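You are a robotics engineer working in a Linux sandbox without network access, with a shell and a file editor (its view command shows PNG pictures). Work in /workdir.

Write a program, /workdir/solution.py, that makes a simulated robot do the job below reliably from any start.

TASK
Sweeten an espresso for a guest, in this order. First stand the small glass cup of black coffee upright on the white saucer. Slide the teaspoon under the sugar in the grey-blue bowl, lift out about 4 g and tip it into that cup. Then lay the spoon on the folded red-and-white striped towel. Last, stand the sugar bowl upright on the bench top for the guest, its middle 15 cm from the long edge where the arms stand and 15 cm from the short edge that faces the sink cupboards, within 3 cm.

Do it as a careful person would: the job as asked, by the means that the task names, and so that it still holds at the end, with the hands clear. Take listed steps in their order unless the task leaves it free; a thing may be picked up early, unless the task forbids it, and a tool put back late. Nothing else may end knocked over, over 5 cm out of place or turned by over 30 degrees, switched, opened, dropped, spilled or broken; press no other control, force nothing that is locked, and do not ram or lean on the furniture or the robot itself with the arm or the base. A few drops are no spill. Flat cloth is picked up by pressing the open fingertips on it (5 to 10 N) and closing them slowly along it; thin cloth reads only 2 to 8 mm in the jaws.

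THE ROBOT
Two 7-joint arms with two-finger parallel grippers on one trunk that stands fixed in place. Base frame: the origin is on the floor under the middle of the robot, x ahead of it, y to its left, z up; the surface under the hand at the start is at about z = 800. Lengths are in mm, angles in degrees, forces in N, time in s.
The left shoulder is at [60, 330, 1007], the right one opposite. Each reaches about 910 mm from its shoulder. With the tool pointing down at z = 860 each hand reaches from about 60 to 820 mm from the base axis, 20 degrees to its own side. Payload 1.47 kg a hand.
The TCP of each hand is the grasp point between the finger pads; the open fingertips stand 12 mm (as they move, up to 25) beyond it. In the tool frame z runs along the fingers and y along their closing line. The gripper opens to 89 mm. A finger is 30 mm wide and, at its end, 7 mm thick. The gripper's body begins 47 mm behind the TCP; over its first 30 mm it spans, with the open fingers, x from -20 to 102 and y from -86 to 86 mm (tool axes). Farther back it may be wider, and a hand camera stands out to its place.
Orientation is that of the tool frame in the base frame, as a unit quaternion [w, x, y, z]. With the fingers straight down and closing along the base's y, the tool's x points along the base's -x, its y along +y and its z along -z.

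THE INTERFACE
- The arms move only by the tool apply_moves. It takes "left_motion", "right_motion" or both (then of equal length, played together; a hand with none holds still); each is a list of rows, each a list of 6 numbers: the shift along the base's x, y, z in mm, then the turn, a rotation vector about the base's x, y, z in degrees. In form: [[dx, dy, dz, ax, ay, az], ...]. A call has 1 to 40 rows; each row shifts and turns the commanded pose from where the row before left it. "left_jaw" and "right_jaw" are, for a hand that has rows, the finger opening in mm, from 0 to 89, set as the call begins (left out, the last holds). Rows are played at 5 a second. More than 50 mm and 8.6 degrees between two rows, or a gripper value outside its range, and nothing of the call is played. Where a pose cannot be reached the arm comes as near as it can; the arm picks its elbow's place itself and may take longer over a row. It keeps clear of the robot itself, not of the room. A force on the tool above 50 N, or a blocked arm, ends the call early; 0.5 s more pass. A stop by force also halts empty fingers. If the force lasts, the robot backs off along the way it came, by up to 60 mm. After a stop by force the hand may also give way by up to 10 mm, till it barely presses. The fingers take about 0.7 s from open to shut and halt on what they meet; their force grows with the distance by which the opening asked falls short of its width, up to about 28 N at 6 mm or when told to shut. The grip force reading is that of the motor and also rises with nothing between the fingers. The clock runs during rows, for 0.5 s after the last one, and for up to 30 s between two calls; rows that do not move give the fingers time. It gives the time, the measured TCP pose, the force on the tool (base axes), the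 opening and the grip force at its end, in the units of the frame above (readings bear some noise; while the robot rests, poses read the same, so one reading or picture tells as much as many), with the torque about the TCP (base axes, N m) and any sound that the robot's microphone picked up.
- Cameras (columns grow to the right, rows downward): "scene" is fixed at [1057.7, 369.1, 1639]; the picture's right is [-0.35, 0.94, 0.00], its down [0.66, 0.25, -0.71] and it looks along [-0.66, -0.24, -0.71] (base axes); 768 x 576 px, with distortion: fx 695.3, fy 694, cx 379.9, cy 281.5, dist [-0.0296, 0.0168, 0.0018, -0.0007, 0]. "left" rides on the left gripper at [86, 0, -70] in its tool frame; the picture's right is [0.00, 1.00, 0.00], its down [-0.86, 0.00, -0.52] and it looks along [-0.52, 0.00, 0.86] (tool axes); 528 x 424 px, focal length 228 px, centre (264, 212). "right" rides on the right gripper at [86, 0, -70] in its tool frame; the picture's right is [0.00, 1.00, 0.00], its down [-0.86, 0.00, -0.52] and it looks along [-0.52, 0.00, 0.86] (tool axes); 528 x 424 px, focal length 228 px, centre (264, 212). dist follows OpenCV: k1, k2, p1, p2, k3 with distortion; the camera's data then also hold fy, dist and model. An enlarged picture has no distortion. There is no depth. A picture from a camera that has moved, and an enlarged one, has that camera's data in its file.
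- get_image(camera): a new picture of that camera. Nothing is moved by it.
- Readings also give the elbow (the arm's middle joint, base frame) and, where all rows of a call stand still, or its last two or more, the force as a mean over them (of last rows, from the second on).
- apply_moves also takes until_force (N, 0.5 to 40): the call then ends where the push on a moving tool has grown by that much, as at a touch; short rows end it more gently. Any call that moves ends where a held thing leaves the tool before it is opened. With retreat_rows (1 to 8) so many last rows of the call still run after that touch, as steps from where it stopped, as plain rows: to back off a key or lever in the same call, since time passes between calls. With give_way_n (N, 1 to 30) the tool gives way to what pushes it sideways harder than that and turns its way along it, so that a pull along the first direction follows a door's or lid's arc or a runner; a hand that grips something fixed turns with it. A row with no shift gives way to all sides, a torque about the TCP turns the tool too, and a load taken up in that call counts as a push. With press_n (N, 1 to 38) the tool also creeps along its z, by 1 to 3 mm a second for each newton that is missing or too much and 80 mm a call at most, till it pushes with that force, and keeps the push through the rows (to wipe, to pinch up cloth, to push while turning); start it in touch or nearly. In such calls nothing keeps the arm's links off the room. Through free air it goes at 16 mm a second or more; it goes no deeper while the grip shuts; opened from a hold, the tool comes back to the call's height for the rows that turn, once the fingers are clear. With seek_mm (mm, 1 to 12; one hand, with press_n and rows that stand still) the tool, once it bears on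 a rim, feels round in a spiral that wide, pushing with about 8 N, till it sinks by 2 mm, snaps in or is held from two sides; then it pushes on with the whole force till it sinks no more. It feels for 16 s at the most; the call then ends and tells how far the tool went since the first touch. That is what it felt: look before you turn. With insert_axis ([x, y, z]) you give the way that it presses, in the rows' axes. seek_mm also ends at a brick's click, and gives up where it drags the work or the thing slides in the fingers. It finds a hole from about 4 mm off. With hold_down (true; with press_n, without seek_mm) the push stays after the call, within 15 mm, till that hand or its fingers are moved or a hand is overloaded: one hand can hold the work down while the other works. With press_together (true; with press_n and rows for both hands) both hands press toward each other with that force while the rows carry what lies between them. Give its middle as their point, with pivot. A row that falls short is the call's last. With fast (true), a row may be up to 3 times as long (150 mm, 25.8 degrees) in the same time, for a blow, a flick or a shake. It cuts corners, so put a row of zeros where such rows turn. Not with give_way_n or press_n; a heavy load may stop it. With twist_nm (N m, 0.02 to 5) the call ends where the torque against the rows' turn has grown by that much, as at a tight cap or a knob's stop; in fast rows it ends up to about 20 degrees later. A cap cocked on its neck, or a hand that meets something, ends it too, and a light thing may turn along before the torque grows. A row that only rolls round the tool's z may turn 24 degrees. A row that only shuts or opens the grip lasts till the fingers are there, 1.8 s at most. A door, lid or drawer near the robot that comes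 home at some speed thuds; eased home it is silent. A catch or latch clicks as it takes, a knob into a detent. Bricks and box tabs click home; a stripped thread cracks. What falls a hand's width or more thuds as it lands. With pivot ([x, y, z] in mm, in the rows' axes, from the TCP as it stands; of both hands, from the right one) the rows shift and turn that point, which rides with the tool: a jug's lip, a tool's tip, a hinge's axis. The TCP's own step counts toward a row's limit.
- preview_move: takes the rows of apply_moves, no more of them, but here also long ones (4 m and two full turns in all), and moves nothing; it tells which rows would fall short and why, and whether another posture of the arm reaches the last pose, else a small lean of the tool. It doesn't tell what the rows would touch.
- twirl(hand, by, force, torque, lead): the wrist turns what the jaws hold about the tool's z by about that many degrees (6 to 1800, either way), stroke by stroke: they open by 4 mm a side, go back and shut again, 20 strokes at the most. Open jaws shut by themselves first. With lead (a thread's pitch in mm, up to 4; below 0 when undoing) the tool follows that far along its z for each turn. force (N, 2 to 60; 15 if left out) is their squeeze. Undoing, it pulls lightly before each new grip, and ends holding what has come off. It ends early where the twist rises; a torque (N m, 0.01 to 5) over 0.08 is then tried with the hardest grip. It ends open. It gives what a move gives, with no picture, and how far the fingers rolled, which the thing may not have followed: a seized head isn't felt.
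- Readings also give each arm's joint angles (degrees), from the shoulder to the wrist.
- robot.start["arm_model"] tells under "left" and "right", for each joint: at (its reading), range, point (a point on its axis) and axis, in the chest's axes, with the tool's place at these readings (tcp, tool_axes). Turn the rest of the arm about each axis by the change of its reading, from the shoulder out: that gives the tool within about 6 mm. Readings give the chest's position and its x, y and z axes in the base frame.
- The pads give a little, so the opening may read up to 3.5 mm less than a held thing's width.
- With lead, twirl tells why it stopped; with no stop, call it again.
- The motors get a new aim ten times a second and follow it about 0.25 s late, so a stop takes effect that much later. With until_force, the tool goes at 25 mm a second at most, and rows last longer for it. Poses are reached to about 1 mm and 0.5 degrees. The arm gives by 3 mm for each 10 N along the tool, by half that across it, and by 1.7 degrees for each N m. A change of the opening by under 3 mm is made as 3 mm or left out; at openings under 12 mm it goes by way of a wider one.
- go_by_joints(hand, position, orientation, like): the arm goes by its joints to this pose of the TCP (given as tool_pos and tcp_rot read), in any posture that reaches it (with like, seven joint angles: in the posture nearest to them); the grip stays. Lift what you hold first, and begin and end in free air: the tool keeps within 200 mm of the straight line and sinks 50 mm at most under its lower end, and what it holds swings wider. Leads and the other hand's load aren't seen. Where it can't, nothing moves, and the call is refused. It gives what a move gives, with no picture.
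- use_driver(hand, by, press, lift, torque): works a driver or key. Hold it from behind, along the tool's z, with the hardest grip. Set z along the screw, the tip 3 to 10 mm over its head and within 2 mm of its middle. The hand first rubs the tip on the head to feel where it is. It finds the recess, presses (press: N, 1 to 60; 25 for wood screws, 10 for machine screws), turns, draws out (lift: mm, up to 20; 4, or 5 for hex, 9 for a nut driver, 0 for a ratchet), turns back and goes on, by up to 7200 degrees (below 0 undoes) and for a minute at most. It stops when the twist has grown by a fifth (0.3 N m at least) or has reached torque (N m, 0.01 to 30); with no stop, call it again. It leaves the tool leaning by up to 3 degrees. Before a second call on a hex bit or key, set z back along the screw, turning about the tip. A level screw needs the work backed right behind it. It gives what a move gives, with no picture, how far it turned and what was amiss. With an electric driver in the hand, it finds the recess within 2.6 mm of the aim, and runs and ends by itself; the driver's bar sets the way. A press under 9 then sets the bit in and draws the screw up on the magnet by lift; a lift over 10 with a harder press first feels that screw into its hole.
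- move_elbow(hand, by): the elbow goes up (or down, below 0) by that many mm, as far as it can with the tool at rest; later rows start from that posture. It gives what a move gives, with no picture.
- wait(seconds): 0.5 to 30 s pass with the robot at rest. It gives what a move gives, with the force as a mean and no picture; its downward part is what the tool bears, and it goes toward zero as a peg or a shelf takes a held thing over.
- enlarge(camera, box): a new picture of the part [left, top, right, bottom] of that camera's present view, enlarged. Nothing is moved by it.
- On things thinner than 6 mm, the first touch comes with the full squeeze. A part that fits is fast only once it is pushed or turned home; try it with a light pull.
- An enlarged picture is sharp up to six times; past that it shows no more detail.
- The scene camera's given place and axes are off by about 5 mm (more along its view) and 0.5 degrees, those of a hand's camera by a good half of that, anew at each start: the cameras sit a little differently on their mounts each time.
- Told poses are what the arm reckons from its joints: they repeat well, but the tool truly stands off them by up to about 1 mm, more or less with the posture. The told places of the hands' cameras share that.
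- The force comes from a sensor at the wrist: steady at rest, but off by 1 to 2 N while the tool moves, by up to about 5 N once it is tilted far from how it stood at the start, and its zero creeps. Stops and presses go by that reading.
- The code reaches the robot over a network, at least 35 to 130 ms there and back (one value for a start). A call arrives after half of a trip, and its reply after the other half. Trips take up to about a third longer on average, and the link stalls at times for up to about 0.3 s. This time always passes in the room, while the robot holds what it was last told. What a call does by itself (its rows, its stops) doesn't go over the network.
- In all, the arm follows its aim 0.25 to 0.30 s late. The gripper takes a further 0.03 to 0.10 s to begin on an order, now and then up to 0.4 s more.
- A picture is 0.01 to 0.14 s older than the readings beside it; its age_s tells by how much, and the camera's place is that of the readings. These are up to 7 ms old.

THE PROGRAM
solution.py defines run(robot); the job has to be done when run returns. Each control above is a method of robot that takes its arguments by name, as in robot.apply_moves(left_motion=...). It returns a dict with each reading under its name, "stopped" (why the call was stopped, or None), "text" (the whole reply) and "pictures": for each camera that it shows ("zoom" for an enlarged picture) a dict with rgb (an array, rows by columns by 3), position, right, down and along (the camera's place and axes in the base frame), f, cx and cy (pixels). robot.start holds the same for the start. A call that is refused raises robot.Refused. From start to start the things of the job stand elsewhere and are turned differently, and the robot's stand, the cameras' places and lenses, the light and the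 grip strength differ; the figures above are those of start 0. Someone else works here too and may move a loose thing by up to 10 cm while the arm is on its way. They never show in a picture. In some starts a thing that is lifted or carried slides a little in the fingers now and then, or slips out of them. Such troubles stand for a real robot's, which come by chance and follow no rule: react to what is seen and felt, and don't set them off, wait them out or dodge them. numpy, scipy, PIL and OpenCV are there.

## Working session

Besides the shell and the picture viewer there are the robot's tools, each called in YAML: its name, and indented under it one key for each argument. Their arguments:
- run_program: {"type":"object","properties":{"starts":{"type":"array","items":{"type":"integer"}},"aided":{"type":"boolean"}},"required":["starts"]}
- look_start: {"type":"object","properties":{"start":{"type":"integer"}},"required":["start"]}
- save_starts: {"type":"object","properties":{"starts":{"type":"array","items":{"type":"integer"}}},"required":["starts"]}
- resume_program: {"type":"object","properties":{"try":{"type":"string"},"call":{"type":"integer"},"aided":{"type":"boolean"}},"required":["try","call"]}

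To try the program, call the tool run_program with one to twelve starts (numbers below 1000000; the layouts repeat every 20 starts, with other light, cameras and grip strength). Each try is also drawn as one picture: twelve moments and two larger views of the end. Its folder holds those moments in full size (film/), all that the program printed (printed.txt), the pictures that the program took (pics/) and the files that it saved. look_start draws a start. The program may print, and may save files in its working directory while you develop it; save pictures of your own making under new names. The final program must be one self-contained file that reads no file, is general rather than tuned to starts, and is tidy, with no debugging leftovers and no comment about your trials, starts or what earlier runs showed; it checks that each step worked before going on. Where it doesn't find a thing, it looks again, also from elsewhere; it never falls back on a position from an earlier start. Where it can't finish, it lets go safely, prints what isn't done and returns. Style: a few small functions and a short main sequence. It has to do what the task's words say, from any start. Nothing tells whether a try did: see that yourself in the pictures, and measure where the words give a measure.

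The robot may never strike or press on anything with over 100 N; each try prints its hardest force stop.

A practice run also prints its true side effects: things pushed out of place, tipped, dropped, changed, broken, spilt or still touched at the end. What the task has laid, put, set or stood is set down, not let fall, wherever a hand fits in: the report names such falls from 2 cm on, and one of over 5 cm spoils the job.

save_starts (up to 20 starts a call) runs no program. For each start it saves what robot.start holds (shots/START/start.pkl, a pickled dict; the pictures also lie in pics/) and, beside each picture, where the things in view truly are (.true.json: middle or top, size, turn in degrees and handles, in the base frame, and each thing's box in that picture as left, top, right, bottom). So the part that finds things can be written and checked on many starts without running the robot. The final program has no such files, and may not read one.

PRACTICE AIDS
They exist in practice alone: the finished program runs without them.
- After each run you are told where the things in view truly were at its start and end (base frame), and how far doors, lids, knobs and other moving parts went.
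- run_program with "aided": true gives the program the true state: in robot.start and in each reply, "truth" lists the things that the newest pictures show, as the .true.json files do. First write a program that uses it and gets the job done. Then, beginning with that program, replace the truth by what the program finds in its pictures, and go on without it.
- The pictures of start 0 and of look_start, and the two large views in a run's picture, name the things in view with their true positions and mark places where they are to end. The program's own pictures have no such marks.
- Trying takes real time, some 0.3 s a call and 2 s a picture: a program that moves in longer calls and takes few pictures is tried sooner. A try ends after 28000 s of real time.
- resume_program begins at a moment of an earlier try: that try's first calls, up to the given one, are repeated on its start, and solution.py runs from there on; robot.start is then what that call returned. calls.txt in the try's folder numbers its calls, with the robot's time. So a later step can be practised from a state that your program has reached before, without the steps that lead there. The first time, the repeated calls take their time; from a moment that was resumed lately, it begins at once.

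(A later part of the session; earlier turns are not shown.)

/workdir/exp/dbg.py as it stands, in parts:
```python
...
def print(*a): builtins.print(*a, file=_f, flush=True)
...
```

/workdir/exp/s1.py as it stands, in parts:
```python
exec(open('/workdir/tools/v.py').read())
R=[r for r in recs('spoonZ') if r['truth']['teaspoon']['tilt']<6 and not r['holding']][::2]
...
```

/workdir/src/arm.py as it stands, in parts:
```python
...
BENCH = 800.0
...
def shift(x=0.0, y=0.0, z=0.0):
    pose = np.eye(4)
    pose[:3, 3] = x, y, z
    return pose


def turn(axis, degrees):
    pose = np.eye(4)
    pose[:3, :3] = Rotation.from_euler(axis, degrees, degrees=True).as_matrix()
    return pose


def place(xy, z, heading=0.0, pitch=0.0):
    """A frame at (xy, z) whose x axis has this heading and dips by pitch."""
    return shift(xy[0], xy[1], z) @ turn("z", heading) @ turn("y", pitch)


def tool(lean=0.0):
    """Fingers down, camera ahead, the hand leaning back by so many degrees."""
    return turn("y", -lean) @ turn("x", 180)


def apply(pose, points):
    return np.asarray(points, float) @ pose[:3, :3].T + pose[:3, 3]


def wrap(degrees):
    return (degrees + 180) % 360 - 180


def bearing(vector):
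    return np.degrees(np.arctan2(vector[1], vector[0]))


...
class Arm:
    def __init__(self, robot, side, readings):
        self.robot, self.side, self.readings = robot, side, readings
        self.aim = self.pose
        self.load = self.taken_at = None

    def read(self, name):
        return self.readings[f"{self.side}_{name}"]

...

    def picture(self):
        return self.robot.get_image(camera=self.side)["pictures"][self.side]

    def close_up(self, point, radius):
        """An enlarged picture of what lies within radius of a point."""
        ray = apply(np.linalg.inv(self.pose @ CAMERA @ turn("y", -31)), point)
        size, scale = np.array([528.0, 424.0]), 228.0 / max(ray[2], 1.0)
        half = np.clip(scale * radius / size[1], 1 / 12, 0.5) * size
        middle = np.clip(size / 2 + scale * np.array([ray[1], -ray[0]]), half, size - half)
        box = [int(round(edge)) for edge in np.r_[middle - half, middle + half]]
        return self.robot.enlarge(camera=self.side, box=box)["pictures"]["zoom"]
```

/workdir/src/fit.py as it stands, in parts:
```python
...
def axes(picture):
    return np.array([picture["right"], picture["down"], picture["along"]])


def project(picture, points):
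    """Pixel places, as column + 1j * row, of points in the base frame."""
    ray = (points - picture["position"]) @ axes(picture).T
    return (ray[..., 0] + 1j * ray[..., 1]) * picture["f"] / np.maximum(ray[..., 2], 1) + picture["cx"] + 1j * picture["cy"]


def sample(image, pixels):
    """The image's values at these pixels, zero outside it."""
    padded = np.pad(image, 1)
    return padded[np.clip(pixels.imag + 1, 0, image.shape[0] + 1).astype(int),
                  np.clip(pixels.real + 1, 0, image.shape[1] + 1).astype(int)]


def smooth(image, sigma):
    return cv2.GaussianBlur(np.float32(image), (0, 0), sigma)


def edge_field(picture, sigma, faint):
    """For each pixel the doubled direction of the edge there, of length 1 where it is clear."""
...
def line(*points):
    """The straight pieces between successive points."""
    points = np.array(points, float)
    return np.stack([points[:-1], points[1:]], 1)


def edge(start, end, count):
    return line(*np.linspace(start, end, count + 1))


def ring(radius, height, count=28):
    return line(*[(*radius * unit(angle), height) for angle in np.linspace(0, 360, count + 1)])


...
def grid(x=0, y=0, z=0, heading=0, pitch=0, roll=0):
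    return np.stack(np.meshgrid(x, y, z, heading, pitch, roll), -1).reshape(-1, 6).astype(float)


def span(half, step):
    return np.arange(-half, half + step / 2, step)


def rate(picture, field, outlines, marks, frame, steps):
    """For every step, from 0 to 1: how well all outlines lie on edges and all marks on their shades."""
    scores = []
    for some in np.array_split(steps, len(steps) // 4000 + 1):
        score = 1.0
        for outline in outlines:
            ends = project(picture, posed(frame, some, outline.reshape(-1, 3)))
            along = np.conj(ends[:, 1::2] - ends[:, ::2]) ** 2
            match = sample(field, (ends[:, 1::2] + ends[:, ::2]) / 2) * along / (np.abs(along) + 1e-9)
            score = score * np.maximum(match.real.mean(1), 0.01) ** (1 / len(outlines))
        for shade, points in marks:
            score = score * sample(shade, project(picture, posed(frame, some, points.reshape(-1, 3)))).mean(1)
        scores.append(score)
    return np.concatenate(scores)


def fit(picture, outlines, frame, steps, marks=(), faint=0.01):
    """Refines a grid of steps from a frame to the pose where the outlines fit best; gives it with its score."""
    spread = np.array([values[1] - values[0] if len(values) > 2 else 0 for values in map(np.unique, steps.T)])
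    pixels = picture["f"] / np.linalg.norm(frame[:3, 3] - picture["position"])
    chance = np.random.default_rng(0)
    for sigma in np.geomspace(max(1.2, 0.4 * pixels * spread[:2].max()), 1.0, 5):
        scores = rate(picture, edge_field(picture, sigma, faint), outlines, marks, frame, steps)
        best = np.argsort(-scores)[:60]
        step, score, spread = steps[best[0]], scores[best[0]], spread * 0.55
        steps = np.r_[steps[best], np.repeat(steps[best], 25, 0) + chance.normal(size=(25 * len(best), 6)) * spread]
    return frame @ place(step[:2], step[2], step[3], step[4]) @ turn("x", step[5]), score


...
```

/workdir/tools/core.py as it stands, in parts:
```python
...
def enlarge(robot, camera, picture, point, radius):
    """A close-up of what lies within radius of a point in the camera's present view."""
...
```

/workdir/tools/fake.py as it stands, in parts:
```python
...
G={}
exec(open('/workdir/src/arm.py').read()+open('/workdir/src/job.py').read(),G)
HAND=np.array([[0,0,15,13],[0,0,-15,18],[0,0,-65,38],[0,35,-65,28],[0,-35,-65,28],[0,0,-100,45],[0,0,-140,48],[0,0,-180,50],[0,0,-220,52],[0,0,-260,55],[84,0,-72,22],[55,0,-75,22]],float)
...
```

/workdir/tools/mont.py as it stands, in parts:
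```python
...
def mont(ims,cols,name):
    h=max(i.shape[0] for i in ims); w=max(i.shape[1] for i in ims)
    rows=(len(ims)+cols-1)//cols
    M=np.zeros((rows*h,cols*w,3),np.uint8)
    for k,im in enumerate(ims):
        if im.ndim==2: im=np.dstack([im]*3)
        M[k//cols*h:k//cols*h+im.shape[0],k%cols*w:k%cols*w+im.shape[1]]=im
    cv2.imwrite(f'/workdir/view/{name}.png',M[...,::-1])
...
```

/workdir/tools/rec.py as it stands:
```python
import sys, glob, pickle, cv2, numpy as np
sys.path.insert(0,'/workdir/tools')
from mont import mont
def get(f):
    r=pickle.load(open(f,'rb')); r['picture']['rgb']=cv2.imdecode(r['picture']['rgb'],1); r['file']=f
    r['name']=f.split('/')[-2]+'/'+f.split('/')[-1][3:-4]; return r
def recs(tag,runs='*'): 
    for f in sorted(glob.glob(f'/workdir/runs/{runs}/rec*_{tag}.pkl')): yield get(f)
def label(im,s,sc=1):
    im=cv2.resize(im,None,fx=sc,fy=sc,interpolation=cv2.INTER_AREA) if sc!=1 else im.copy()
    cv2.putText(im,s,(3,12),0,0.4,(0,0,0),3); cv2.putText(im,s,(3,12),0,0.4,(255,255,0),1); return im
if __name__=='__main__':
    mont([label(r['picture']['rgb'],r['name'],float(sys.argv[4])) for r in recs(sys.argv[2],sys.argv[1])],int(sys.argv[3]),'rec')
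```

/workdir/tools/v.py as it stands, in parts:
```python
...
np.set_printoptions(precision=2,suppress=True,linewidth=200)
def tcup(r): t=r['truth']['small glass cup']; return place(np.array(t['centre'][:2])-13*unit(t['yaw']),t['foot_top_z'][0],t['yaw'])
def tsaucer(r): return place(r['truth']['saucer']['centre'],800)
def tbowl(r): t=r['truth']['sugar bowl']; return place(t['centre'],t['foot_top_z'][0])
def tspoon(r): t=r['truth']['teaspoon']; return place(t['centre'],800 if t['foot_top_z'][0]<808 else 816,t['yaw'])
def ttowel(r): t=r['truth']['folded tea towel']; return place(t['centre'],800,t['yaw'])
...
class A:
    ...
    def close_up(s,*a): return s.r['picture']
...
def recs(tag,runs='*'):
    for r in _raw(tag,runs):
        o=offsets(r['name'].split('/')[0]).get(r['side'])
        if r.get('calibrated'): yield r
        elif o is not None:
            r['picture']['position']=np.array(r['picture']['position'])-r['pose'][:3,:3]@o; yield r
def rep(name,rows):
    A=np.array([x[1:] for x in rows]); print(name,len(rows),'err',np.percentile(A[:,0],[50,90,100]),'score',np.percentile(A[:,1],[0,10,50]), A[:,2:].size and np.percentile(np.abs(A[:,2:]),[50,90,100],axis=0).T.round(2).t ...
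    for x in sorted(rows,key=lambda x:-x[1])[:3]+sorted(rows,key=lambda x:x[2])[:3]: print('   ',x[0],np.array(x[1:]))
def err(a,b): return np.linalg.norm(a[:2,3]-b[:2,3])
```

View /workdir/view/a.png

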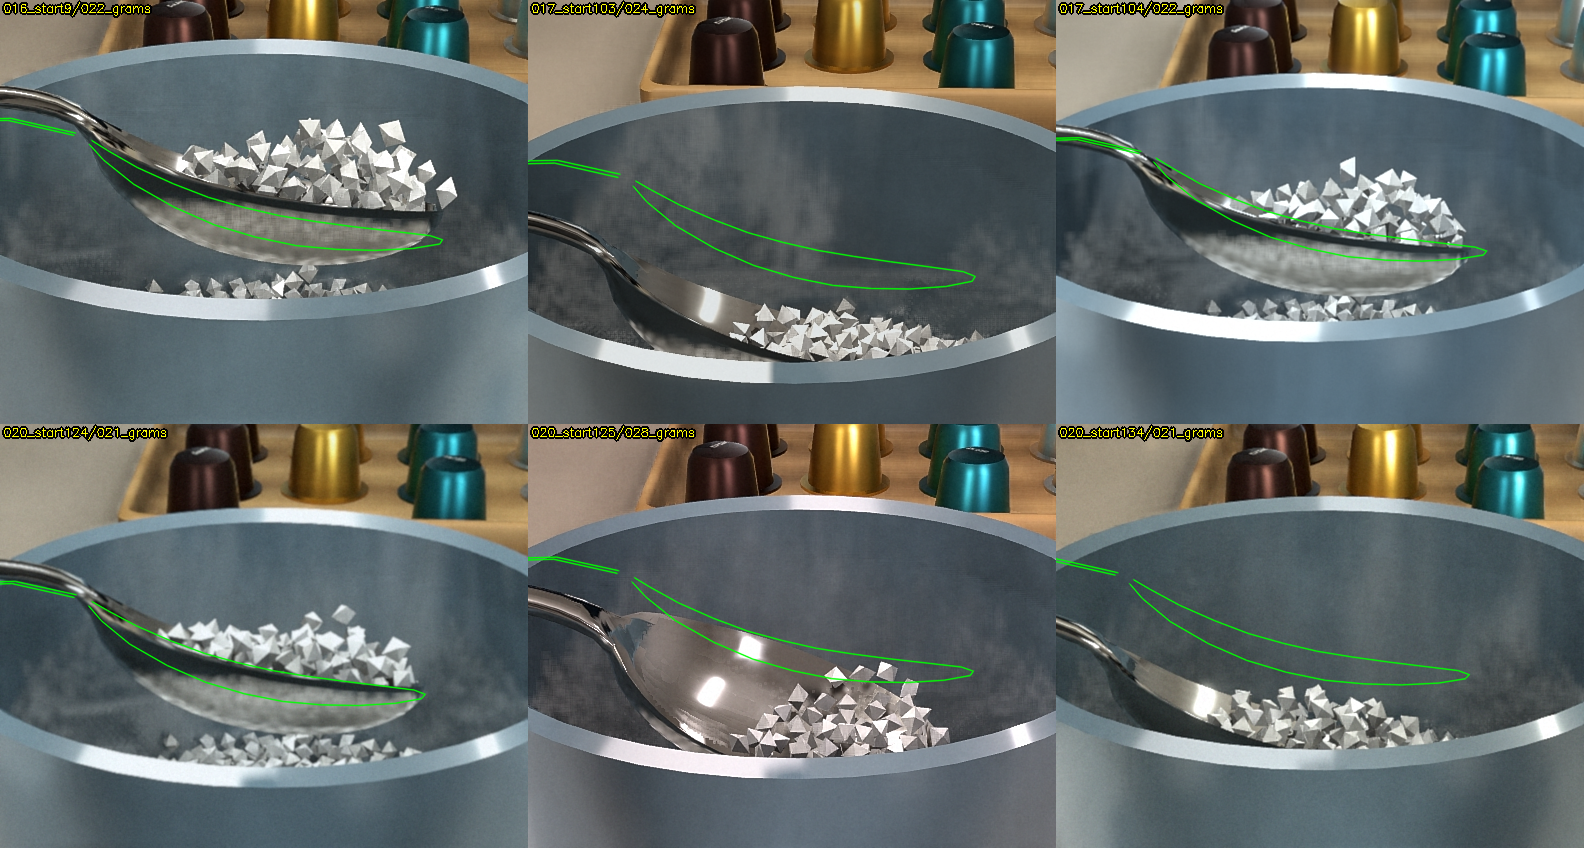

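```bash
cd /workdir && cat > exp/h1.py <<'E'
exec(open('/workdir/tools/v.py').read())
SCOOP_GRIP = shift(-52, 0, 1.5) @ tool(65) @ shift(z=-10)
PIN=np.array([-52,0,1.5])
def both(part): return np.r_[line(*part), line(*part * (1, -1, 1))]
NECK=both(SPOON_EDGE[7:10]); REAR=both(SPOON_EDGE[10:17]); FRONT=both(SPOON_EDGE[16:])
for name,O in (('neck+scoop',[NECK,SCOOP]),('neck+rear+front',[NECK,REAR,FRONT]),('neck+rear',[NECK,REAR])):
  print(name); E=[]
  for r in list(recs('held'))+list(recs('left')):
    p=r['picture']; F=r['pose']@np.linalg.inv(SCOOP_GRIP)@shift(*PIN)
    pose,s=fit(p,[o-PIN for o in O],F,grid(span(10,2.5),span(3,1.5),0,0,span(16,1),span(40,8)),(),0.1)
    d=np.linalg.inv(F)@pose; e=Rotation.from_matrix(d[:3,:3]).as_euler('ZYX',degrees=True)
    S=pose@shift(*-PIN); t=r['truth']['teaspoon']; c=apply(np.linalg.inv(S),t['centre'])-(0,0,6); dt=np.degrees(np.arccos(S[2,2]))-t['tilt']
    E.append((*c,dt,s))
    if np.linalg.norm(c)>3.5 or abs(dt)>4: print('  ',r['name'],'%.2f'%s,d[:2,3],e[1:],'centre err',c,'tilt',t['tilt'],round(dt,1))
  print('  mean',np.mean(E,0),'sd',np.std(E,0),'min score',np.min(E,0)[-1])
E
python exp/h1.py; cat > exp/g1.py <<'E'
exec(open('/workdir/tools/v.py').read())
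BACK=line((-12,0,5.6),(-4,0,7.6),(4,0,9.5),(11,0,11),(17,0,11.6),(21,0,10.8))
TOP=line((-12,0,8.2),(-4,0,10.2),(4,0,12.1),(11,0,13.6),(17,0,14.2),(22,0,13.6))
BELLY=line((23,0,9),(26,0,6),(30,0,3.5),(35,0,1.5),(40,0,.4),(45,0,0),(50,0,.2),(55,0,1),(60,0,2.7),(65,0,5.4),(68,0,8))
ims=[]
for r in recs('grams'):
    p=r['picture']; M=np.array([45,0,5]); O=[np.r_[BACK[3:],TOP[3:]]-M,BELLY-M]
    pose,s=fit(p,O,r['spoon']@shift(*M),grid(span(9,1),0,span(16,1),0,span(12,2)),(),0.05); S=pose@shift(*-M)
    u,z=np.meshgrid(np.arange(8,80,1/7),np.arange(28,-6,-1/7)); px=project(p,apply(S,np.stack([u,0*u,z],-1)))
    im=cv2.remap(p['rgb'],np.float32(px.real-.5),np.float32(px.imag-.5),cv2.INTER_LINEAR)
    for o in(BACK,TOP,BELLY):
        for a,b in o: cv2.line(im,(int((a[0]-8)*7),int((28-a[2])*7)),(int((b[0]-8)*7),int((28-b[2])*7)),(0,255,0),1)
    for uu in range(10,80,10):
        for zz in range(0,28,5): cv2.circle(im,((uu-8)*7,(28-zz)*7),1,(255,0,0),-1)
    d=np.linalg.inv(r['spoon']@shift(*M))@pose
    ims.append(label(im,r['name']+' %.2f '%s+str(d[:3,3].round(1))+' %.1f'%-np.degrees(np.arcsin(d[2,0])),1))
mont(ims,3,'a')
E
python exp/g1.py
```

```text
neck+scoop
   017_start103/025_held 0.58 [5.46 0.23] [12.74 -2.89] centre err [-9.69 -0.5   4.15] tilt 6 7.1
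   020_start134/022_held 0.56 [ 5.64 -1.92] [13.59 -3.54] centre err [-11.27   0.94   4.79] tilt 6 8.2
   016_start9/025_left 0.54 [-4.31 -0.59] [-4.17  2.28] centre err [ 5.29  0.8  -2.69] tilt 30 -3.9
   020_start124/024_left 0.59 [-6.26 -0.52] [-2.71 -0.61] centre err [ 5.97  0.32 -2.4 ] tilt 31 -3.6
  mean [-0.8   0.37  0.3  -0.6   0.64] sd [3.81 0.85 2.06 3.21 0.07] min score 0.504494841089191
neck+rear+front
   016_start9/023_held 0.49 [4.96 1.19] [-0.91  4.85] centre err [-3.59 -0.22  0.92] tilt 2 2.9
   017_start103/025_held 0.52 [6.11 0.29] [12.97 -2.57] centre err [-10.36  -0.51   4.17] tilt 6 7.3
   020_start125/033_held 0.55 [3.11 1.12] [ 5.21 21.56] centre err [-4.68  0.52  3.34] tilt 43 -4.1
   020_start134/022_held 0.50 [ 5.44 -1.78] [13.43 -2.57] centre err [-11.04   0.96   4.7 ] tilt 6 7.8
   020_start124/024_left 0.50 [-6.11 -0.57] [-2.62 -1.18] centre err [ 5.82  0.35 -2.29] tilt 31 -3.5
   020_start125/031_left 0.64 [-4.23  2.3 ] [ 1.24 27.16] centre err [ 3.14 -0.61  1.47] tilt 44 -3.6
  mean [-1.17  0.37  0.53 -0.39  0.59] sd [3.82 0.83 1.91 3.12 0.08] min score 0.4434381000009307
neck+rear
   017_start103/025_held 0.64 [-0.48 -0.5 ] [ 8.03 -6.93] centre err [-3.23 -0.07  1.52] tilt 6 4.8
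   020_start124/022_held 0.70 [ 1.3  -0.97] [-0.2  -5.94] centre err [-1.91  0.69 -0.03] tilt 1 5.0
   020_start125/029_held 0.63 [-5.4   2.17] [-0.42 28.  ] centre err [ 4.6  -0.49 -0.29] tilt 27 1.0
   020_start125/033_held 0.71 [-3.15  2.04] [ 0.88 26.76] centre err [ 2.01 -1.17  0.56] tilt 43 -4.4
   020_start134/022_held 0.63 [ 2.85 -1.38] [11.37 -1.16] centre err [-8.21  0.8   3.69] tilt 6 5.6
   016_start9/025_left 0.69 [-1.53  1.29] [8.21 7.72] centre err [0.82 0.69 9.22] tilt 30 9.0
   020_start124/024_left 0.76 [7.94 0.32] [15.23  0.12] centre err [-11.19  -0.46  11.63] tilt 31 14.4
  mean [-0.98  0.28  1.12  0.66  0.71] sd [3.37 0.88 3.29 4.62 0.06] min score 0.6122734673459402
```

View /workdir/view/a.png

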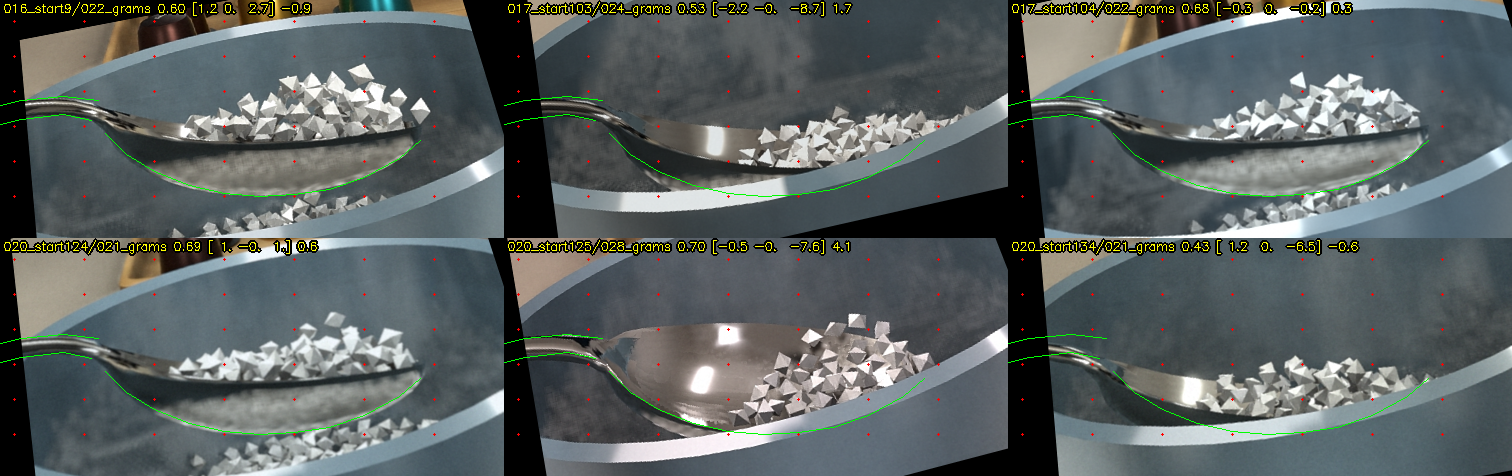

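```bash
cd /workdir && cp src/job.py exp/job_v1.py && cat > src/see.py <<'E'


# ---------------------------------------------------------------- the things and their shapes

BOX_HEIGHT, BOWL_HEIGHT, TOWEL_HEIGHT, SAUCER_WELL, CUP_HEIGHT = 54, 58, 16, 6, 76

FINGER = np.r_[edge((-14.3, 44.5, -22.5), (-14.3, 44.5, 5.5), 6), edge((-11.3, 44.5, 9.5), (11.7, 44.5, 9.5), 6),
               edge((15.7, 46.5, 9.5), (15.7, 50.5, 9.5), 3), edge((15.7, 51.5, 7.5), (15.7, 51.5, -4.5), 3)]
CUP = [ring(26.3, 75.5), ring(22.5, 28)]
CUP_HANDLE = [edge((32, -3.2, 62), (50, -3.2, 62), 6), edge((32, 3.2, 62), (50, 3.2, 62), 6),
              edge((50, -2.5, 60), (50, 2.5, 60), 2)]
SAUCER = [ring(75, 19, 40), ring(31.5, 5)]
BOWL = [np.r_[ring(47, BOWL_HEIGHT), ring(44.3, BOWL_HEIGHT)]]
SPOON_EDGE = np.array([(-70, 1.5, 2), (-66, 4.2, 1.5), (-55, 4.4, 1.5), (-43, 4, 2.5), (-31, 3.5, 4), (-19, 3, 5.5),
                       (-7, 2.5, 8), (5, 2.1, 10.5), (14, 1.8, 12.5), (22, 1.9, 12.5), (24, 3, 12), (26, 6.5, 11),
                       (30, 10.3, 9.5), (35, 12.8, 8.3), (40, 14, 7.5), (45, 14.4, 7.2), (50, 14, 7.2), (55, 12.7, 7.6),
                       (60, 10.7, 8.2), (65, 7.7, 9), (69, 3.8, 9.8), (70, 0, 10)])
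HANDLE, NECK, SCOOP = (mirrored(line(*part)) for part in (SPOON_EDGE[:10], SPOON_EDGE[6:10], SPOON_EDGE[10:]))
SCOOP_INSIDE = mirrored(np.r_[SPOON_EDGE[13:20] * (1, 0.2, 1), SPOON_EDGE[13:20] * (1, 0.6, 1)])
SPOON_SIDE = [np.r_[line((4, 0, 10), (11, 0, 11.4), (17, 0, 11.8), (21, 0, 10.8)),
                    line((4, 0, 12), (11, 0, 13.4), (17, 0, 13.8), (22, 0, 13))],
              line((23, 0, 9), (26, 0, 6), (30, 0, 3.5), (35, 0, 1.5), (40, 0, 0.4), (45, 0, 0), (50, 0, 0.2),
                   (55, 0, 1), (60, 0, 2.7), (65, 0, 5.4), (68, 0, 8))]
HANDLE_END, SCOOP_MIDDLE = np.array([-52, 0, 1.5]), np.array([47, 0, 8])


def ramp(values, low, high):
    return np.clip((values - low) / (high - low), 0, 1)


def grow(mask, pixels):
    return cv2.dilate(np.float32(mask), np.ones((2 * pixels + 1,) * 2))


def tones(picture):
    """The logarithms of red, green and blue, relative to the picture's prevailing colour."""
    logs = smooth(np.log(picture["rgb"] + 10.0), 0.8)
    return np.moveaxis(logs - np.median(logs[:260].reshape(-1, 3), 0), 2, 0)


def stripes(picture):
    red, green, blue = tones(picture)
    return (red - green - 1.5 * np.abs(green - blue) > 0.3) * grow(blue > -0.15, 4)


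def busy(picture):
    green = tones(picture)[1]
    return ramp(smooth(np.abs(green - smooth(green, 2)), 1.0), 0.02, 0.08)


def see_fingers(arm):
    """How far the open fingers seem shifted, which tells how the camera sits on its mount."""
    picture, fingers = arm.picture(), [FINGER, FINGER * (1, -1, 1)]
    marks = [(ramp(tones(picture)[1], -0.3, -0.7), mirrored(FINGER) * (0.8, 1, 1) - (0, 0, 3))]
    pose = fit(picture, fingers, arm.pose, grid(span(9, 1.5), span(9, 1.5), span(9, 1.5)), 0.5, marks)
    return np.zeros(3) if pose is None else apply(np.linalg.inv(arm.pose), pose[:3, 3])


def see_corner(arm):
    """The bench's corner between the long edge at the arms and the short edge on their right."""
    picture = arm.picture()
    red, green, blue = tones(picture)
    step = smooth(red - 2 * blue, 2) - smooth(red - 2 * blue, 10)
    top = ramp(red - blue, 0.25, 0.1) * ramp(green, -0.7, -0.4) * ramp(step, 0.02, -0.02)
    floor = ramp(step, 0, 0.04)
    short, long = edge((0, 0, 0), (240, 0, 0), 16), edge((0, 0, 0), (0, 240, 0), 16)
    marks = [(top, short + (0, 9, 0)), (floor, short - (0, 9, 0)), (top, long + (9, 0, 0)), (floor, long - (9, 0, 0))]
    return scan(picture, [short, long], 5, 0.15, marks, heading=(-2, 0, 2))


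def locate(arm, near, roughly, closely):
    """Measures a thing where it is expected or, if it is not there, wherever it shows in the camera's view."""
    found = None if near is None else closely(near)
    if found is None:
        near = roughly(arm.picture())
        found = None if near is None else closely(near)
    return found


def see_cup(arm, near=None):
    """The cup's foot, with the x axis along its handle."""
    def roughly(picture):
        dark = ramp(tones(picture)[1], -0.4, -1.0)
        return scan(picture, CUP, 3, 0.1, [(dark, ring(12, 28, 10)), (1 - dark, ring(33, CUP_HEIGHT, 12))])

    def closely(near):
        picture = arm.close_up(apply(near, (0, 0, 60)), 62)
        cup = fit(picture, CUP, near, NEARBY, 0.35)
        turned = None if cup is None else fit(picture, CUP_HANDLE, cup, grid(heading=span(180, 2)), 0.3)
        return cup if turned is None else turned

    return locate(arm, near, roughly, closely)


def see_saucer(arm, near=None):
    def roughly(picture):
        return scan(picture, SAUCER, 3, 0.05, [(ramp(tones(picture)[2], -0.3, 0.2), ring(55, 12, 12))])

    def closely(near):
        return fit(arm.close_up(apply(near, (0, 0, 20)), 105), SAUCER[:1], near, NEARBY, 0.25)

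    return locate(arm, near, roughly, closely)


def see_bowl(arm, near=None):
    """The sugar bowl's foot, on the box or on the bench."""
    def roughly(picture):
        red, _, blue = tones(picture)
        return scan(picture, BOWL, 3, 0.15, [(ramp(blue - red, 0.05, 0.25), ring(44.5, BOWL_HEIGHT, 12))], z=(0, BOX_HEIGHT))

    def closely(near):
        return fit(arm.close_up(apply(near, (0, 0, BOWL_HEIGHT)), 75), BOWL, near, NEARBY, 0.3)

    return locate(arm, near, roughly, closely)


def see_spoon(arm, near=None):
    """The lying spoon, with the x axis toward its tip; from afar it is a busy grey patch with a calm margin."""
    def roughly(picture):
        red, green, blue = tones(picture)
        lively, striped = busy(picture), grow(stripes(picture), 1)
        steel = lively * ramp(np.abs(red - blue), 0.45, 0.25) * (1 - striped)
        calm = ramp(green, -0.9, -0.5) * np.maximum(1 - lively, grow(striped, 1))
        marks = [(steel, SPOON_EDGE[2:10] * (1, 0, 1)), (steel, SCOOP_INSIDE[::2]),
                 (calm, mirrored(SPOON_EDGE[1::2] + (0, 10, 0)))]
        return scan(picture, [HANDLE[::2], SCOOP[::2]], 5, 0.12, marks, 0.1, heading=range(0, 360, 10))

    def closely(near):
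        steps = grid(span(15, 2.5), span(15, 2.5), (0, TOWEL_HEIGHT), span(15, 3))
        frame = place(near[:2, 3], BENCH, bearing(near[:2, 0]))
        return fit(arm.close_up(apply(near, (10, 0, 8)), 95), [HANDLE, SCOOP], frame, steps, 0.38, faint=0.1)

    return locate(arm, near, roughly, closely)


def see_towel(arm, near=None):
    """The middle of the rectangle that the towel's red stripes span."""
    picture = arm.picture()
    points = on_plane(picture, cv2.medianBlur(stripes(picture), 3), BENCH + TOWEL_HEIGHT)
    if len(points) < 300:
        return None
    middle = np.median(points, 0)
    for _ in range(4):
        middle, size, _ = cv2.minAreaRect(np.float32(points[np.linalg.norm(points - middle, axis=1) < 115]))
    log('   towel size', size)
    return place(middle, BENCH + TOWEL_HEIGHT) if 115 < min(size) and max(size) < 185 else None


def see_held_spoon(arm, guess, slide):
    """The spoon that is held by its handle's end, and the share of its scoop that sugar covers."""
    picture = arm.close_up(apply(guess, (34, 0, 10)), 38)
    steps = grid(span(slide, 2.5), span(3, 1.5), pitch=span(16, 1), roll=span(40, 8))
    pose = fit(picture, [NECK - HANDLE_END, SCOOP - HANDLE_END], guess @ shift(*HANDLE_END), steps, 0.35, faint=0.1)
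    if pose is None:
        return None, None
    spoon = pose @ shift(*-HANDLE_END)
    return spoon, sample(smooth(busy(picture), 4), project(picture, apply(spoon, SCOOP_INSIDE))).mean()


def see_heap(arm, guess):
    """The spoon as seen from its side, and the grams on it by the area of the heap above its rim."""
    picture = arm.close_up(apply(guess, SCOOP_MIDDLE), 30)
    steps = grid(span(9, 1), z=span(16, 1), pitch=span(12, 2))
    pose = fit(picture, [part - SCOOP_MIDDLE for part in SPOON_SIDE], guess @ shift(*SCOOP_MIDDLE), steps, 0.35, faint=0.05)
    if pose is None:
        return None, None
    spoon = pose @ shift(*-SCOOP_MIDDLE)
    pixels = project(picture, apply(spoon, grid(np.arange(34, 72, 0.25), 0, np.arange(9.5, 21, 0.25))[:, :3]))
    shades = sample(smooth(picture["rgb"][..., 0], 0.8), pixels).reshape(152, -1)
    wall, sugar = np.percentile(shades, (25, 98))
    white = np.uint8(shades > max(0.65 * wall + 0.35 * sugar, 1.4 * wall))
    area = np.cumprod(cv2.morphologyEx(white, cv2.MORPH_CLOSE, np.ones((9, 9))), 1).sum() / 16
    log('   heap area', area, wall, sugar)
    return spoon, 2.6 + 0.0125 * area
E
python - <<'E'
s=open('src/fit.py').read()
s=s.replace('''def ring(radius''','''def mirrored(points):
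    return np.r_[points, points * (1, -1, 1)]


def ring(radius''')
s=s.replace('''def sample(image''','''def on_plane(picture, mask, z):
    """Where the marked pixels lie, if they are at this height."""
    rows, columns = np.nonzero(mask)
    rays = np.c_[columns + 0.5 - picture["cx"], rows + 0.5 - picture["cy"], np.full(len(rows), picture["f"])] @ axes(picture)
    return (picture["position"] + rays * (z - picture["position"][2]) / rays[:, 2:])[:, :2]


def sample(image''')
s=s[:s.index('def fit(')]+'''def fit(picture, outlines, frame, steps, least, marks=(), faint=0.01):
    """Refines a grid of steps from a frame to the pose where the outlines fit best; None if it rates under least."""
    spread = np.array([values[1] - values[0] if len(values) > 2 else 0 for values in map(np.unique, steps.T)])
    pixels = picture["f"] / np.linalg.norm(frame[:3, 3] - picture["position"])
    chance = np.random.default_rng(0)
    for sigma in np.geomspace(max(1.2, 0.4 * pixels * spread[:2].max()), 1.0, 5):
        scores = rate(picture, edge_field(picture, sigma, faint), outlines, marks, frame, steps)
        best = steps[np.argsort(-scores)[:60]]
        spread = spread * 0.55
        steps = np.r_[best, np.repeat(best, 25, 0) + chance.normal(size=(25 * len(best), 6)) * spread]
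    x, y, z, heading, pitch, roll = best[0]
    log('   fit', round(scores.max(), 2), 'of', least, best[0])
    return frame @ place((x, y), z, heading, pitch) @ turn("x", roll) if scores.max() > least else None


def scan(picture, outlines, spacing, least, marks, faint=0.01, **others):
    """Fits outlines anywhere on the bench in a picture, from a grid so many mm apart."""
    height = picture["position"][2] - BENCH
    frame = place(picture["position"] + picture["along"] * height, BENCH)
    steps = grid(span(1.2 * height, spacing), span(1.2 * height, spacing), **others)
    inside = sample(np.ones(picture["rgb"].shape[:2], bool), project(picture, apply(frame, steps[:, :3])))
    return fit(picture, outlines, frame, steps[inside], least, marks, faint)
'''
s=s.replace('''def rate(picture''','''NEARBY = grid(span(24, 1.5), span(24, 1.5))


def rate(picture''')
open('src/fit.py','w').write(s)
s=open('src/arm.py').read()
s=s.replace('''        self.load = self.taken_at = None
''','''        self.load = self.taken_at = None
        self.camera_error = np.zeros(3)
''')
s=s.replace('''    def picture(self):
        return self.robot.get_image(camera=self.side)["pictures"][self.side]
''','''    def corrected(self, picture):
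        position = picture["position"] - self.pose[:3, :3] @ self.camera_error
        return {**picture, "position": position, "along": np.asarray(picture["along"])}

    def picture(self):
        return self.corrected(self.robot.get_image(camera=self.side)["pictures"][self.side])
''')
s=s.replace('return self.robot.enlarge(camera=self.side, box=box)["pictures"]["zoom"]','return self.corrected(self.robot.enlarge(camera=self.side, box=box)["pictures"]["zoom"])')
open('src/arm.py','w').write(s)
E
cat > exp/t5.py <<'E'
exec(open('/workdir/tools/v.py').read())
sc=[]
def log(*a):
    if a[0]=='   fit': sc.append(a[1])
NO=lambda a,n,r,c:c(n); loc=locate; locate=NO
rows=[]
for r in recs('cupZ'):
    T=tcup(r)
    if r['truth']['small glass cup']['tilt']>3 or r['holding']=='cup' or T[2,3]>810: continue
    sc.clear(); p=see_cup(A(r),place(T[:2,3]+(7,-9),T[2,3])); s=sc[0]; s2=sc[-1]; sc.clear(); see_cup(A(r),place(T[:2,3]+(47,-39),T[2,3]))
    rows.append((r['name'],err(p,T) if p is not None else 999,s,wrap(bearing(p[:2,0])-bearing(T[:2,0])) if p is not None and s2>.3 else 0,sc[0]))
rep('cupZ',rows); print([(x[0],round(x[3])) for x in rows if abs(x[3])>10]); rows=[]
for r in recs('saucerZ'):
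    T=tsaucer(r); sc.clear(); p=see_saucer(A(r),T@shift(7,-9)); see_saucer(A(r),T@shift(47,-39)); rows.append((r['name'],err(p,T) if p is not None else 999,sc[0],sc[1]))
rep('saucerZ',rows); rows=[]
for r in list(recs('spoonZ'))[::2]:
    T=tspoon(r); sc.clear(); p=see_spoon(A(r),T@place((5,-4),0,6)); rows.append((r['name'],err(p,T) if p is not None else 999,sc[0],p[2,3]-T[2,3] if p is not None else 0))
rep('spoonZ',rows)
SCOOP_GRIP = shift(-52, 0, 1.5) @ tool(65) @ shift(z=-10)
for r in list(recs('held'))+list(recs('left')):
    sc.clear(); S,c=see_held_spoon(A(r),r['pose']@np.linalg.inv(SCOOP_GRIP),0); t=r['truth']['teaspoon']
    print(r['name'][4:],sc,round(c,2),(apply(np.linalg.inv(S),t['centre'])-(0,0,6)).round(0),round(np.degrees(np.arccos(S[2,2]))-t['tilt']),end=' | ')
log=print
for r in recs('grams'): print(r['name'],see_heap(A(r),r['spoon'])[1])
E
python exp/t5.py
```

```text
cupZ 68 err [1.27 2.43 3.95] score [0.36 0.52 0.77] [[0.28, 1.47, 85.52], [0.12, 0.15, 0.23]]
    017_start102/005_cupZ [3.95 0.59 0.   0.15]
    017_start104/024_cupZ [3.79 0.36 0.   0.16]
    017_start104/011_cupZ [3.24 0.82 0.8  0.18]
    017_start104/024_cupZ [3.79 0.36 0.   0.16]
    020_start124/023_cupZ [0.8  0.36 2.19 0.18]
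    020_start125/030_cupZ [ 0.17  0.36 64.38  0.21]
[('016_start9/005_cupZ', -20), ('017_start100/005_cupZ', 86), ('020_start125/030_cupZ', 64)]
saucerZ 45 err [  1.35   3.69 999.  ] score [0.01 0.58 0.71] [[0.13, 0.17, 0.22]]
    017_start102/010_saucerZ [999.     0.01   0.01]
    017_start102/012_saucerZ [999.     0.01   0.01]
    017_start101/009_saucerZ [4.21 0.65 0.08]
    017_start102/010_saucerZ [999.     0.01   0.01]
    017_start102/012_saucerZ [999.     0.01   0.01]
    017_start102/009_saucerZ [0.68 0.32 0.15]
spoonZ 51 err [1.4  2.79 4.34] score [0.5  0.51 0.58] [[0.0, 0.0, 16.0]]
    020_start125/022_spoonZ [ 4.34  0.54 16.  ]
    020_start125/038_spoonZ [4.15 0.57 0.  ]
    017_start103/017_spoonZ [ 3.43  0.51 16.  ]
    020_start122/037_spoonZ [0.69 0.5  0.  ]
    020_start122/044_spoonZ [1.83 0.5  0.  ]
    017_start103/017_spoonZ [ 3.43  0.51 16.  ]
start9/020_held [np.float64(0.49)] 0.18 [ 2.  0. -2.] -3 | start9/023_held [np.float64(0.39)] 0.63 [ 2.  1. -2.] 2 | start9/027_held [np.float64(0.53)] 0.19 [ 1.  0. -0.] -3 | start103/022_held [np.float64(0.53)] 0.15 [ 0. -2.  1.] 0 | start103/025_held [np.float64(0.47)] 0.66 [-4.  0.  2.] 5 | start104/020_held [np.float64(0.48)] 0.15 [-0.  2.  0.] -2 | start104/023_held [np.float64(0.5)] 0.69 [-0.  1. -2.] 1 | start124/019_held [np.float64(0.6)] 0.18 [-1.  0. -0.] -2 | start124/022_held [np.float64(0.48)] 0.69 [-1.  0. -1.] 2 | start124/026_held [np.float64(0.58)] 0.16 [-1. -0. -1.] -2 | start125/026_held [np.float64(0.5)] 0.16 [-1. -1.  2.] -4 | start125/029_held [np.float64(0.45)] 0.61 [-1.  1.  3.] -3 | start125/033_held [np.float64(0.49)] 0.25 [-1. -1.  2.] -4 | start134/019_held [np.float64(0.57)] 0.15 [-0.  0.  1.] -1 | start134/022_held [np.float64(0.4)] 0.56 [-5.  0.  2.] 5 | start134/026_held [np.float64(0.5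)] 0.11 [-5. -0.  1.] 3 | start9/025_left [np.float64(0.41)] 0.17 [ 1.  1. -1.] -2 | start104/027_left [np.float64(0.53)] 0.22 [1. 1. 1.] 0 | start124/024_left [np.float64(0.45)] 0.16 [-0.  1.  1.] 0 | start125/031_left [np.float64(0.53)] 0.28 [-1. -0.  3.] -3 | start134/024_left [np.float64(0.51)] 0.15 [-5.  1.  0.] 2 |    fit 0.6 of 0.35 [ 1.15  0.    2.75  0.   -0.92  0.  ]
   heap area 188.625 83.49857711791992 252.815927734375
016_start9/022_grams 4.9578125
   fit 0.49 of 0.35 [-2.15  0.   -8.93  0.    1.73  0.  ]
   heap area 56.0625 64.2904109954834 212.70683837890633
017_start103/024_grams 3.30078125
   fit 0.63 of 0.35 [-0.39  0.   -0.26  0.    0.34  0.  ]
   heap area 162.625 79.38495445251465 249.53018524169923
017_start104/022_grams 4.6328125
   fit 0.59 of 0.35 [1.85 0.   0.89 0.   0.49 0.  ]
   heap area 141.5 88.67364120483398 236.14783294677736
020_start124/021_grams 4.36875
   fit 0.59 of 0.35 [-0.89  0.   -7.67  0.    4.93  0.  ]
   heap area 122.875 77.25367736816406 251.03874237060552
020_start125/028_grams 4.135937500000001
   fit 0.38 of 0.35 [ 1.49  0.   -6.82  0.   -2.93  0.  ]
   heap area 16.4375 71.80232238769531 177.13937377929736
020_start134/021_grams 2.80546875
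```

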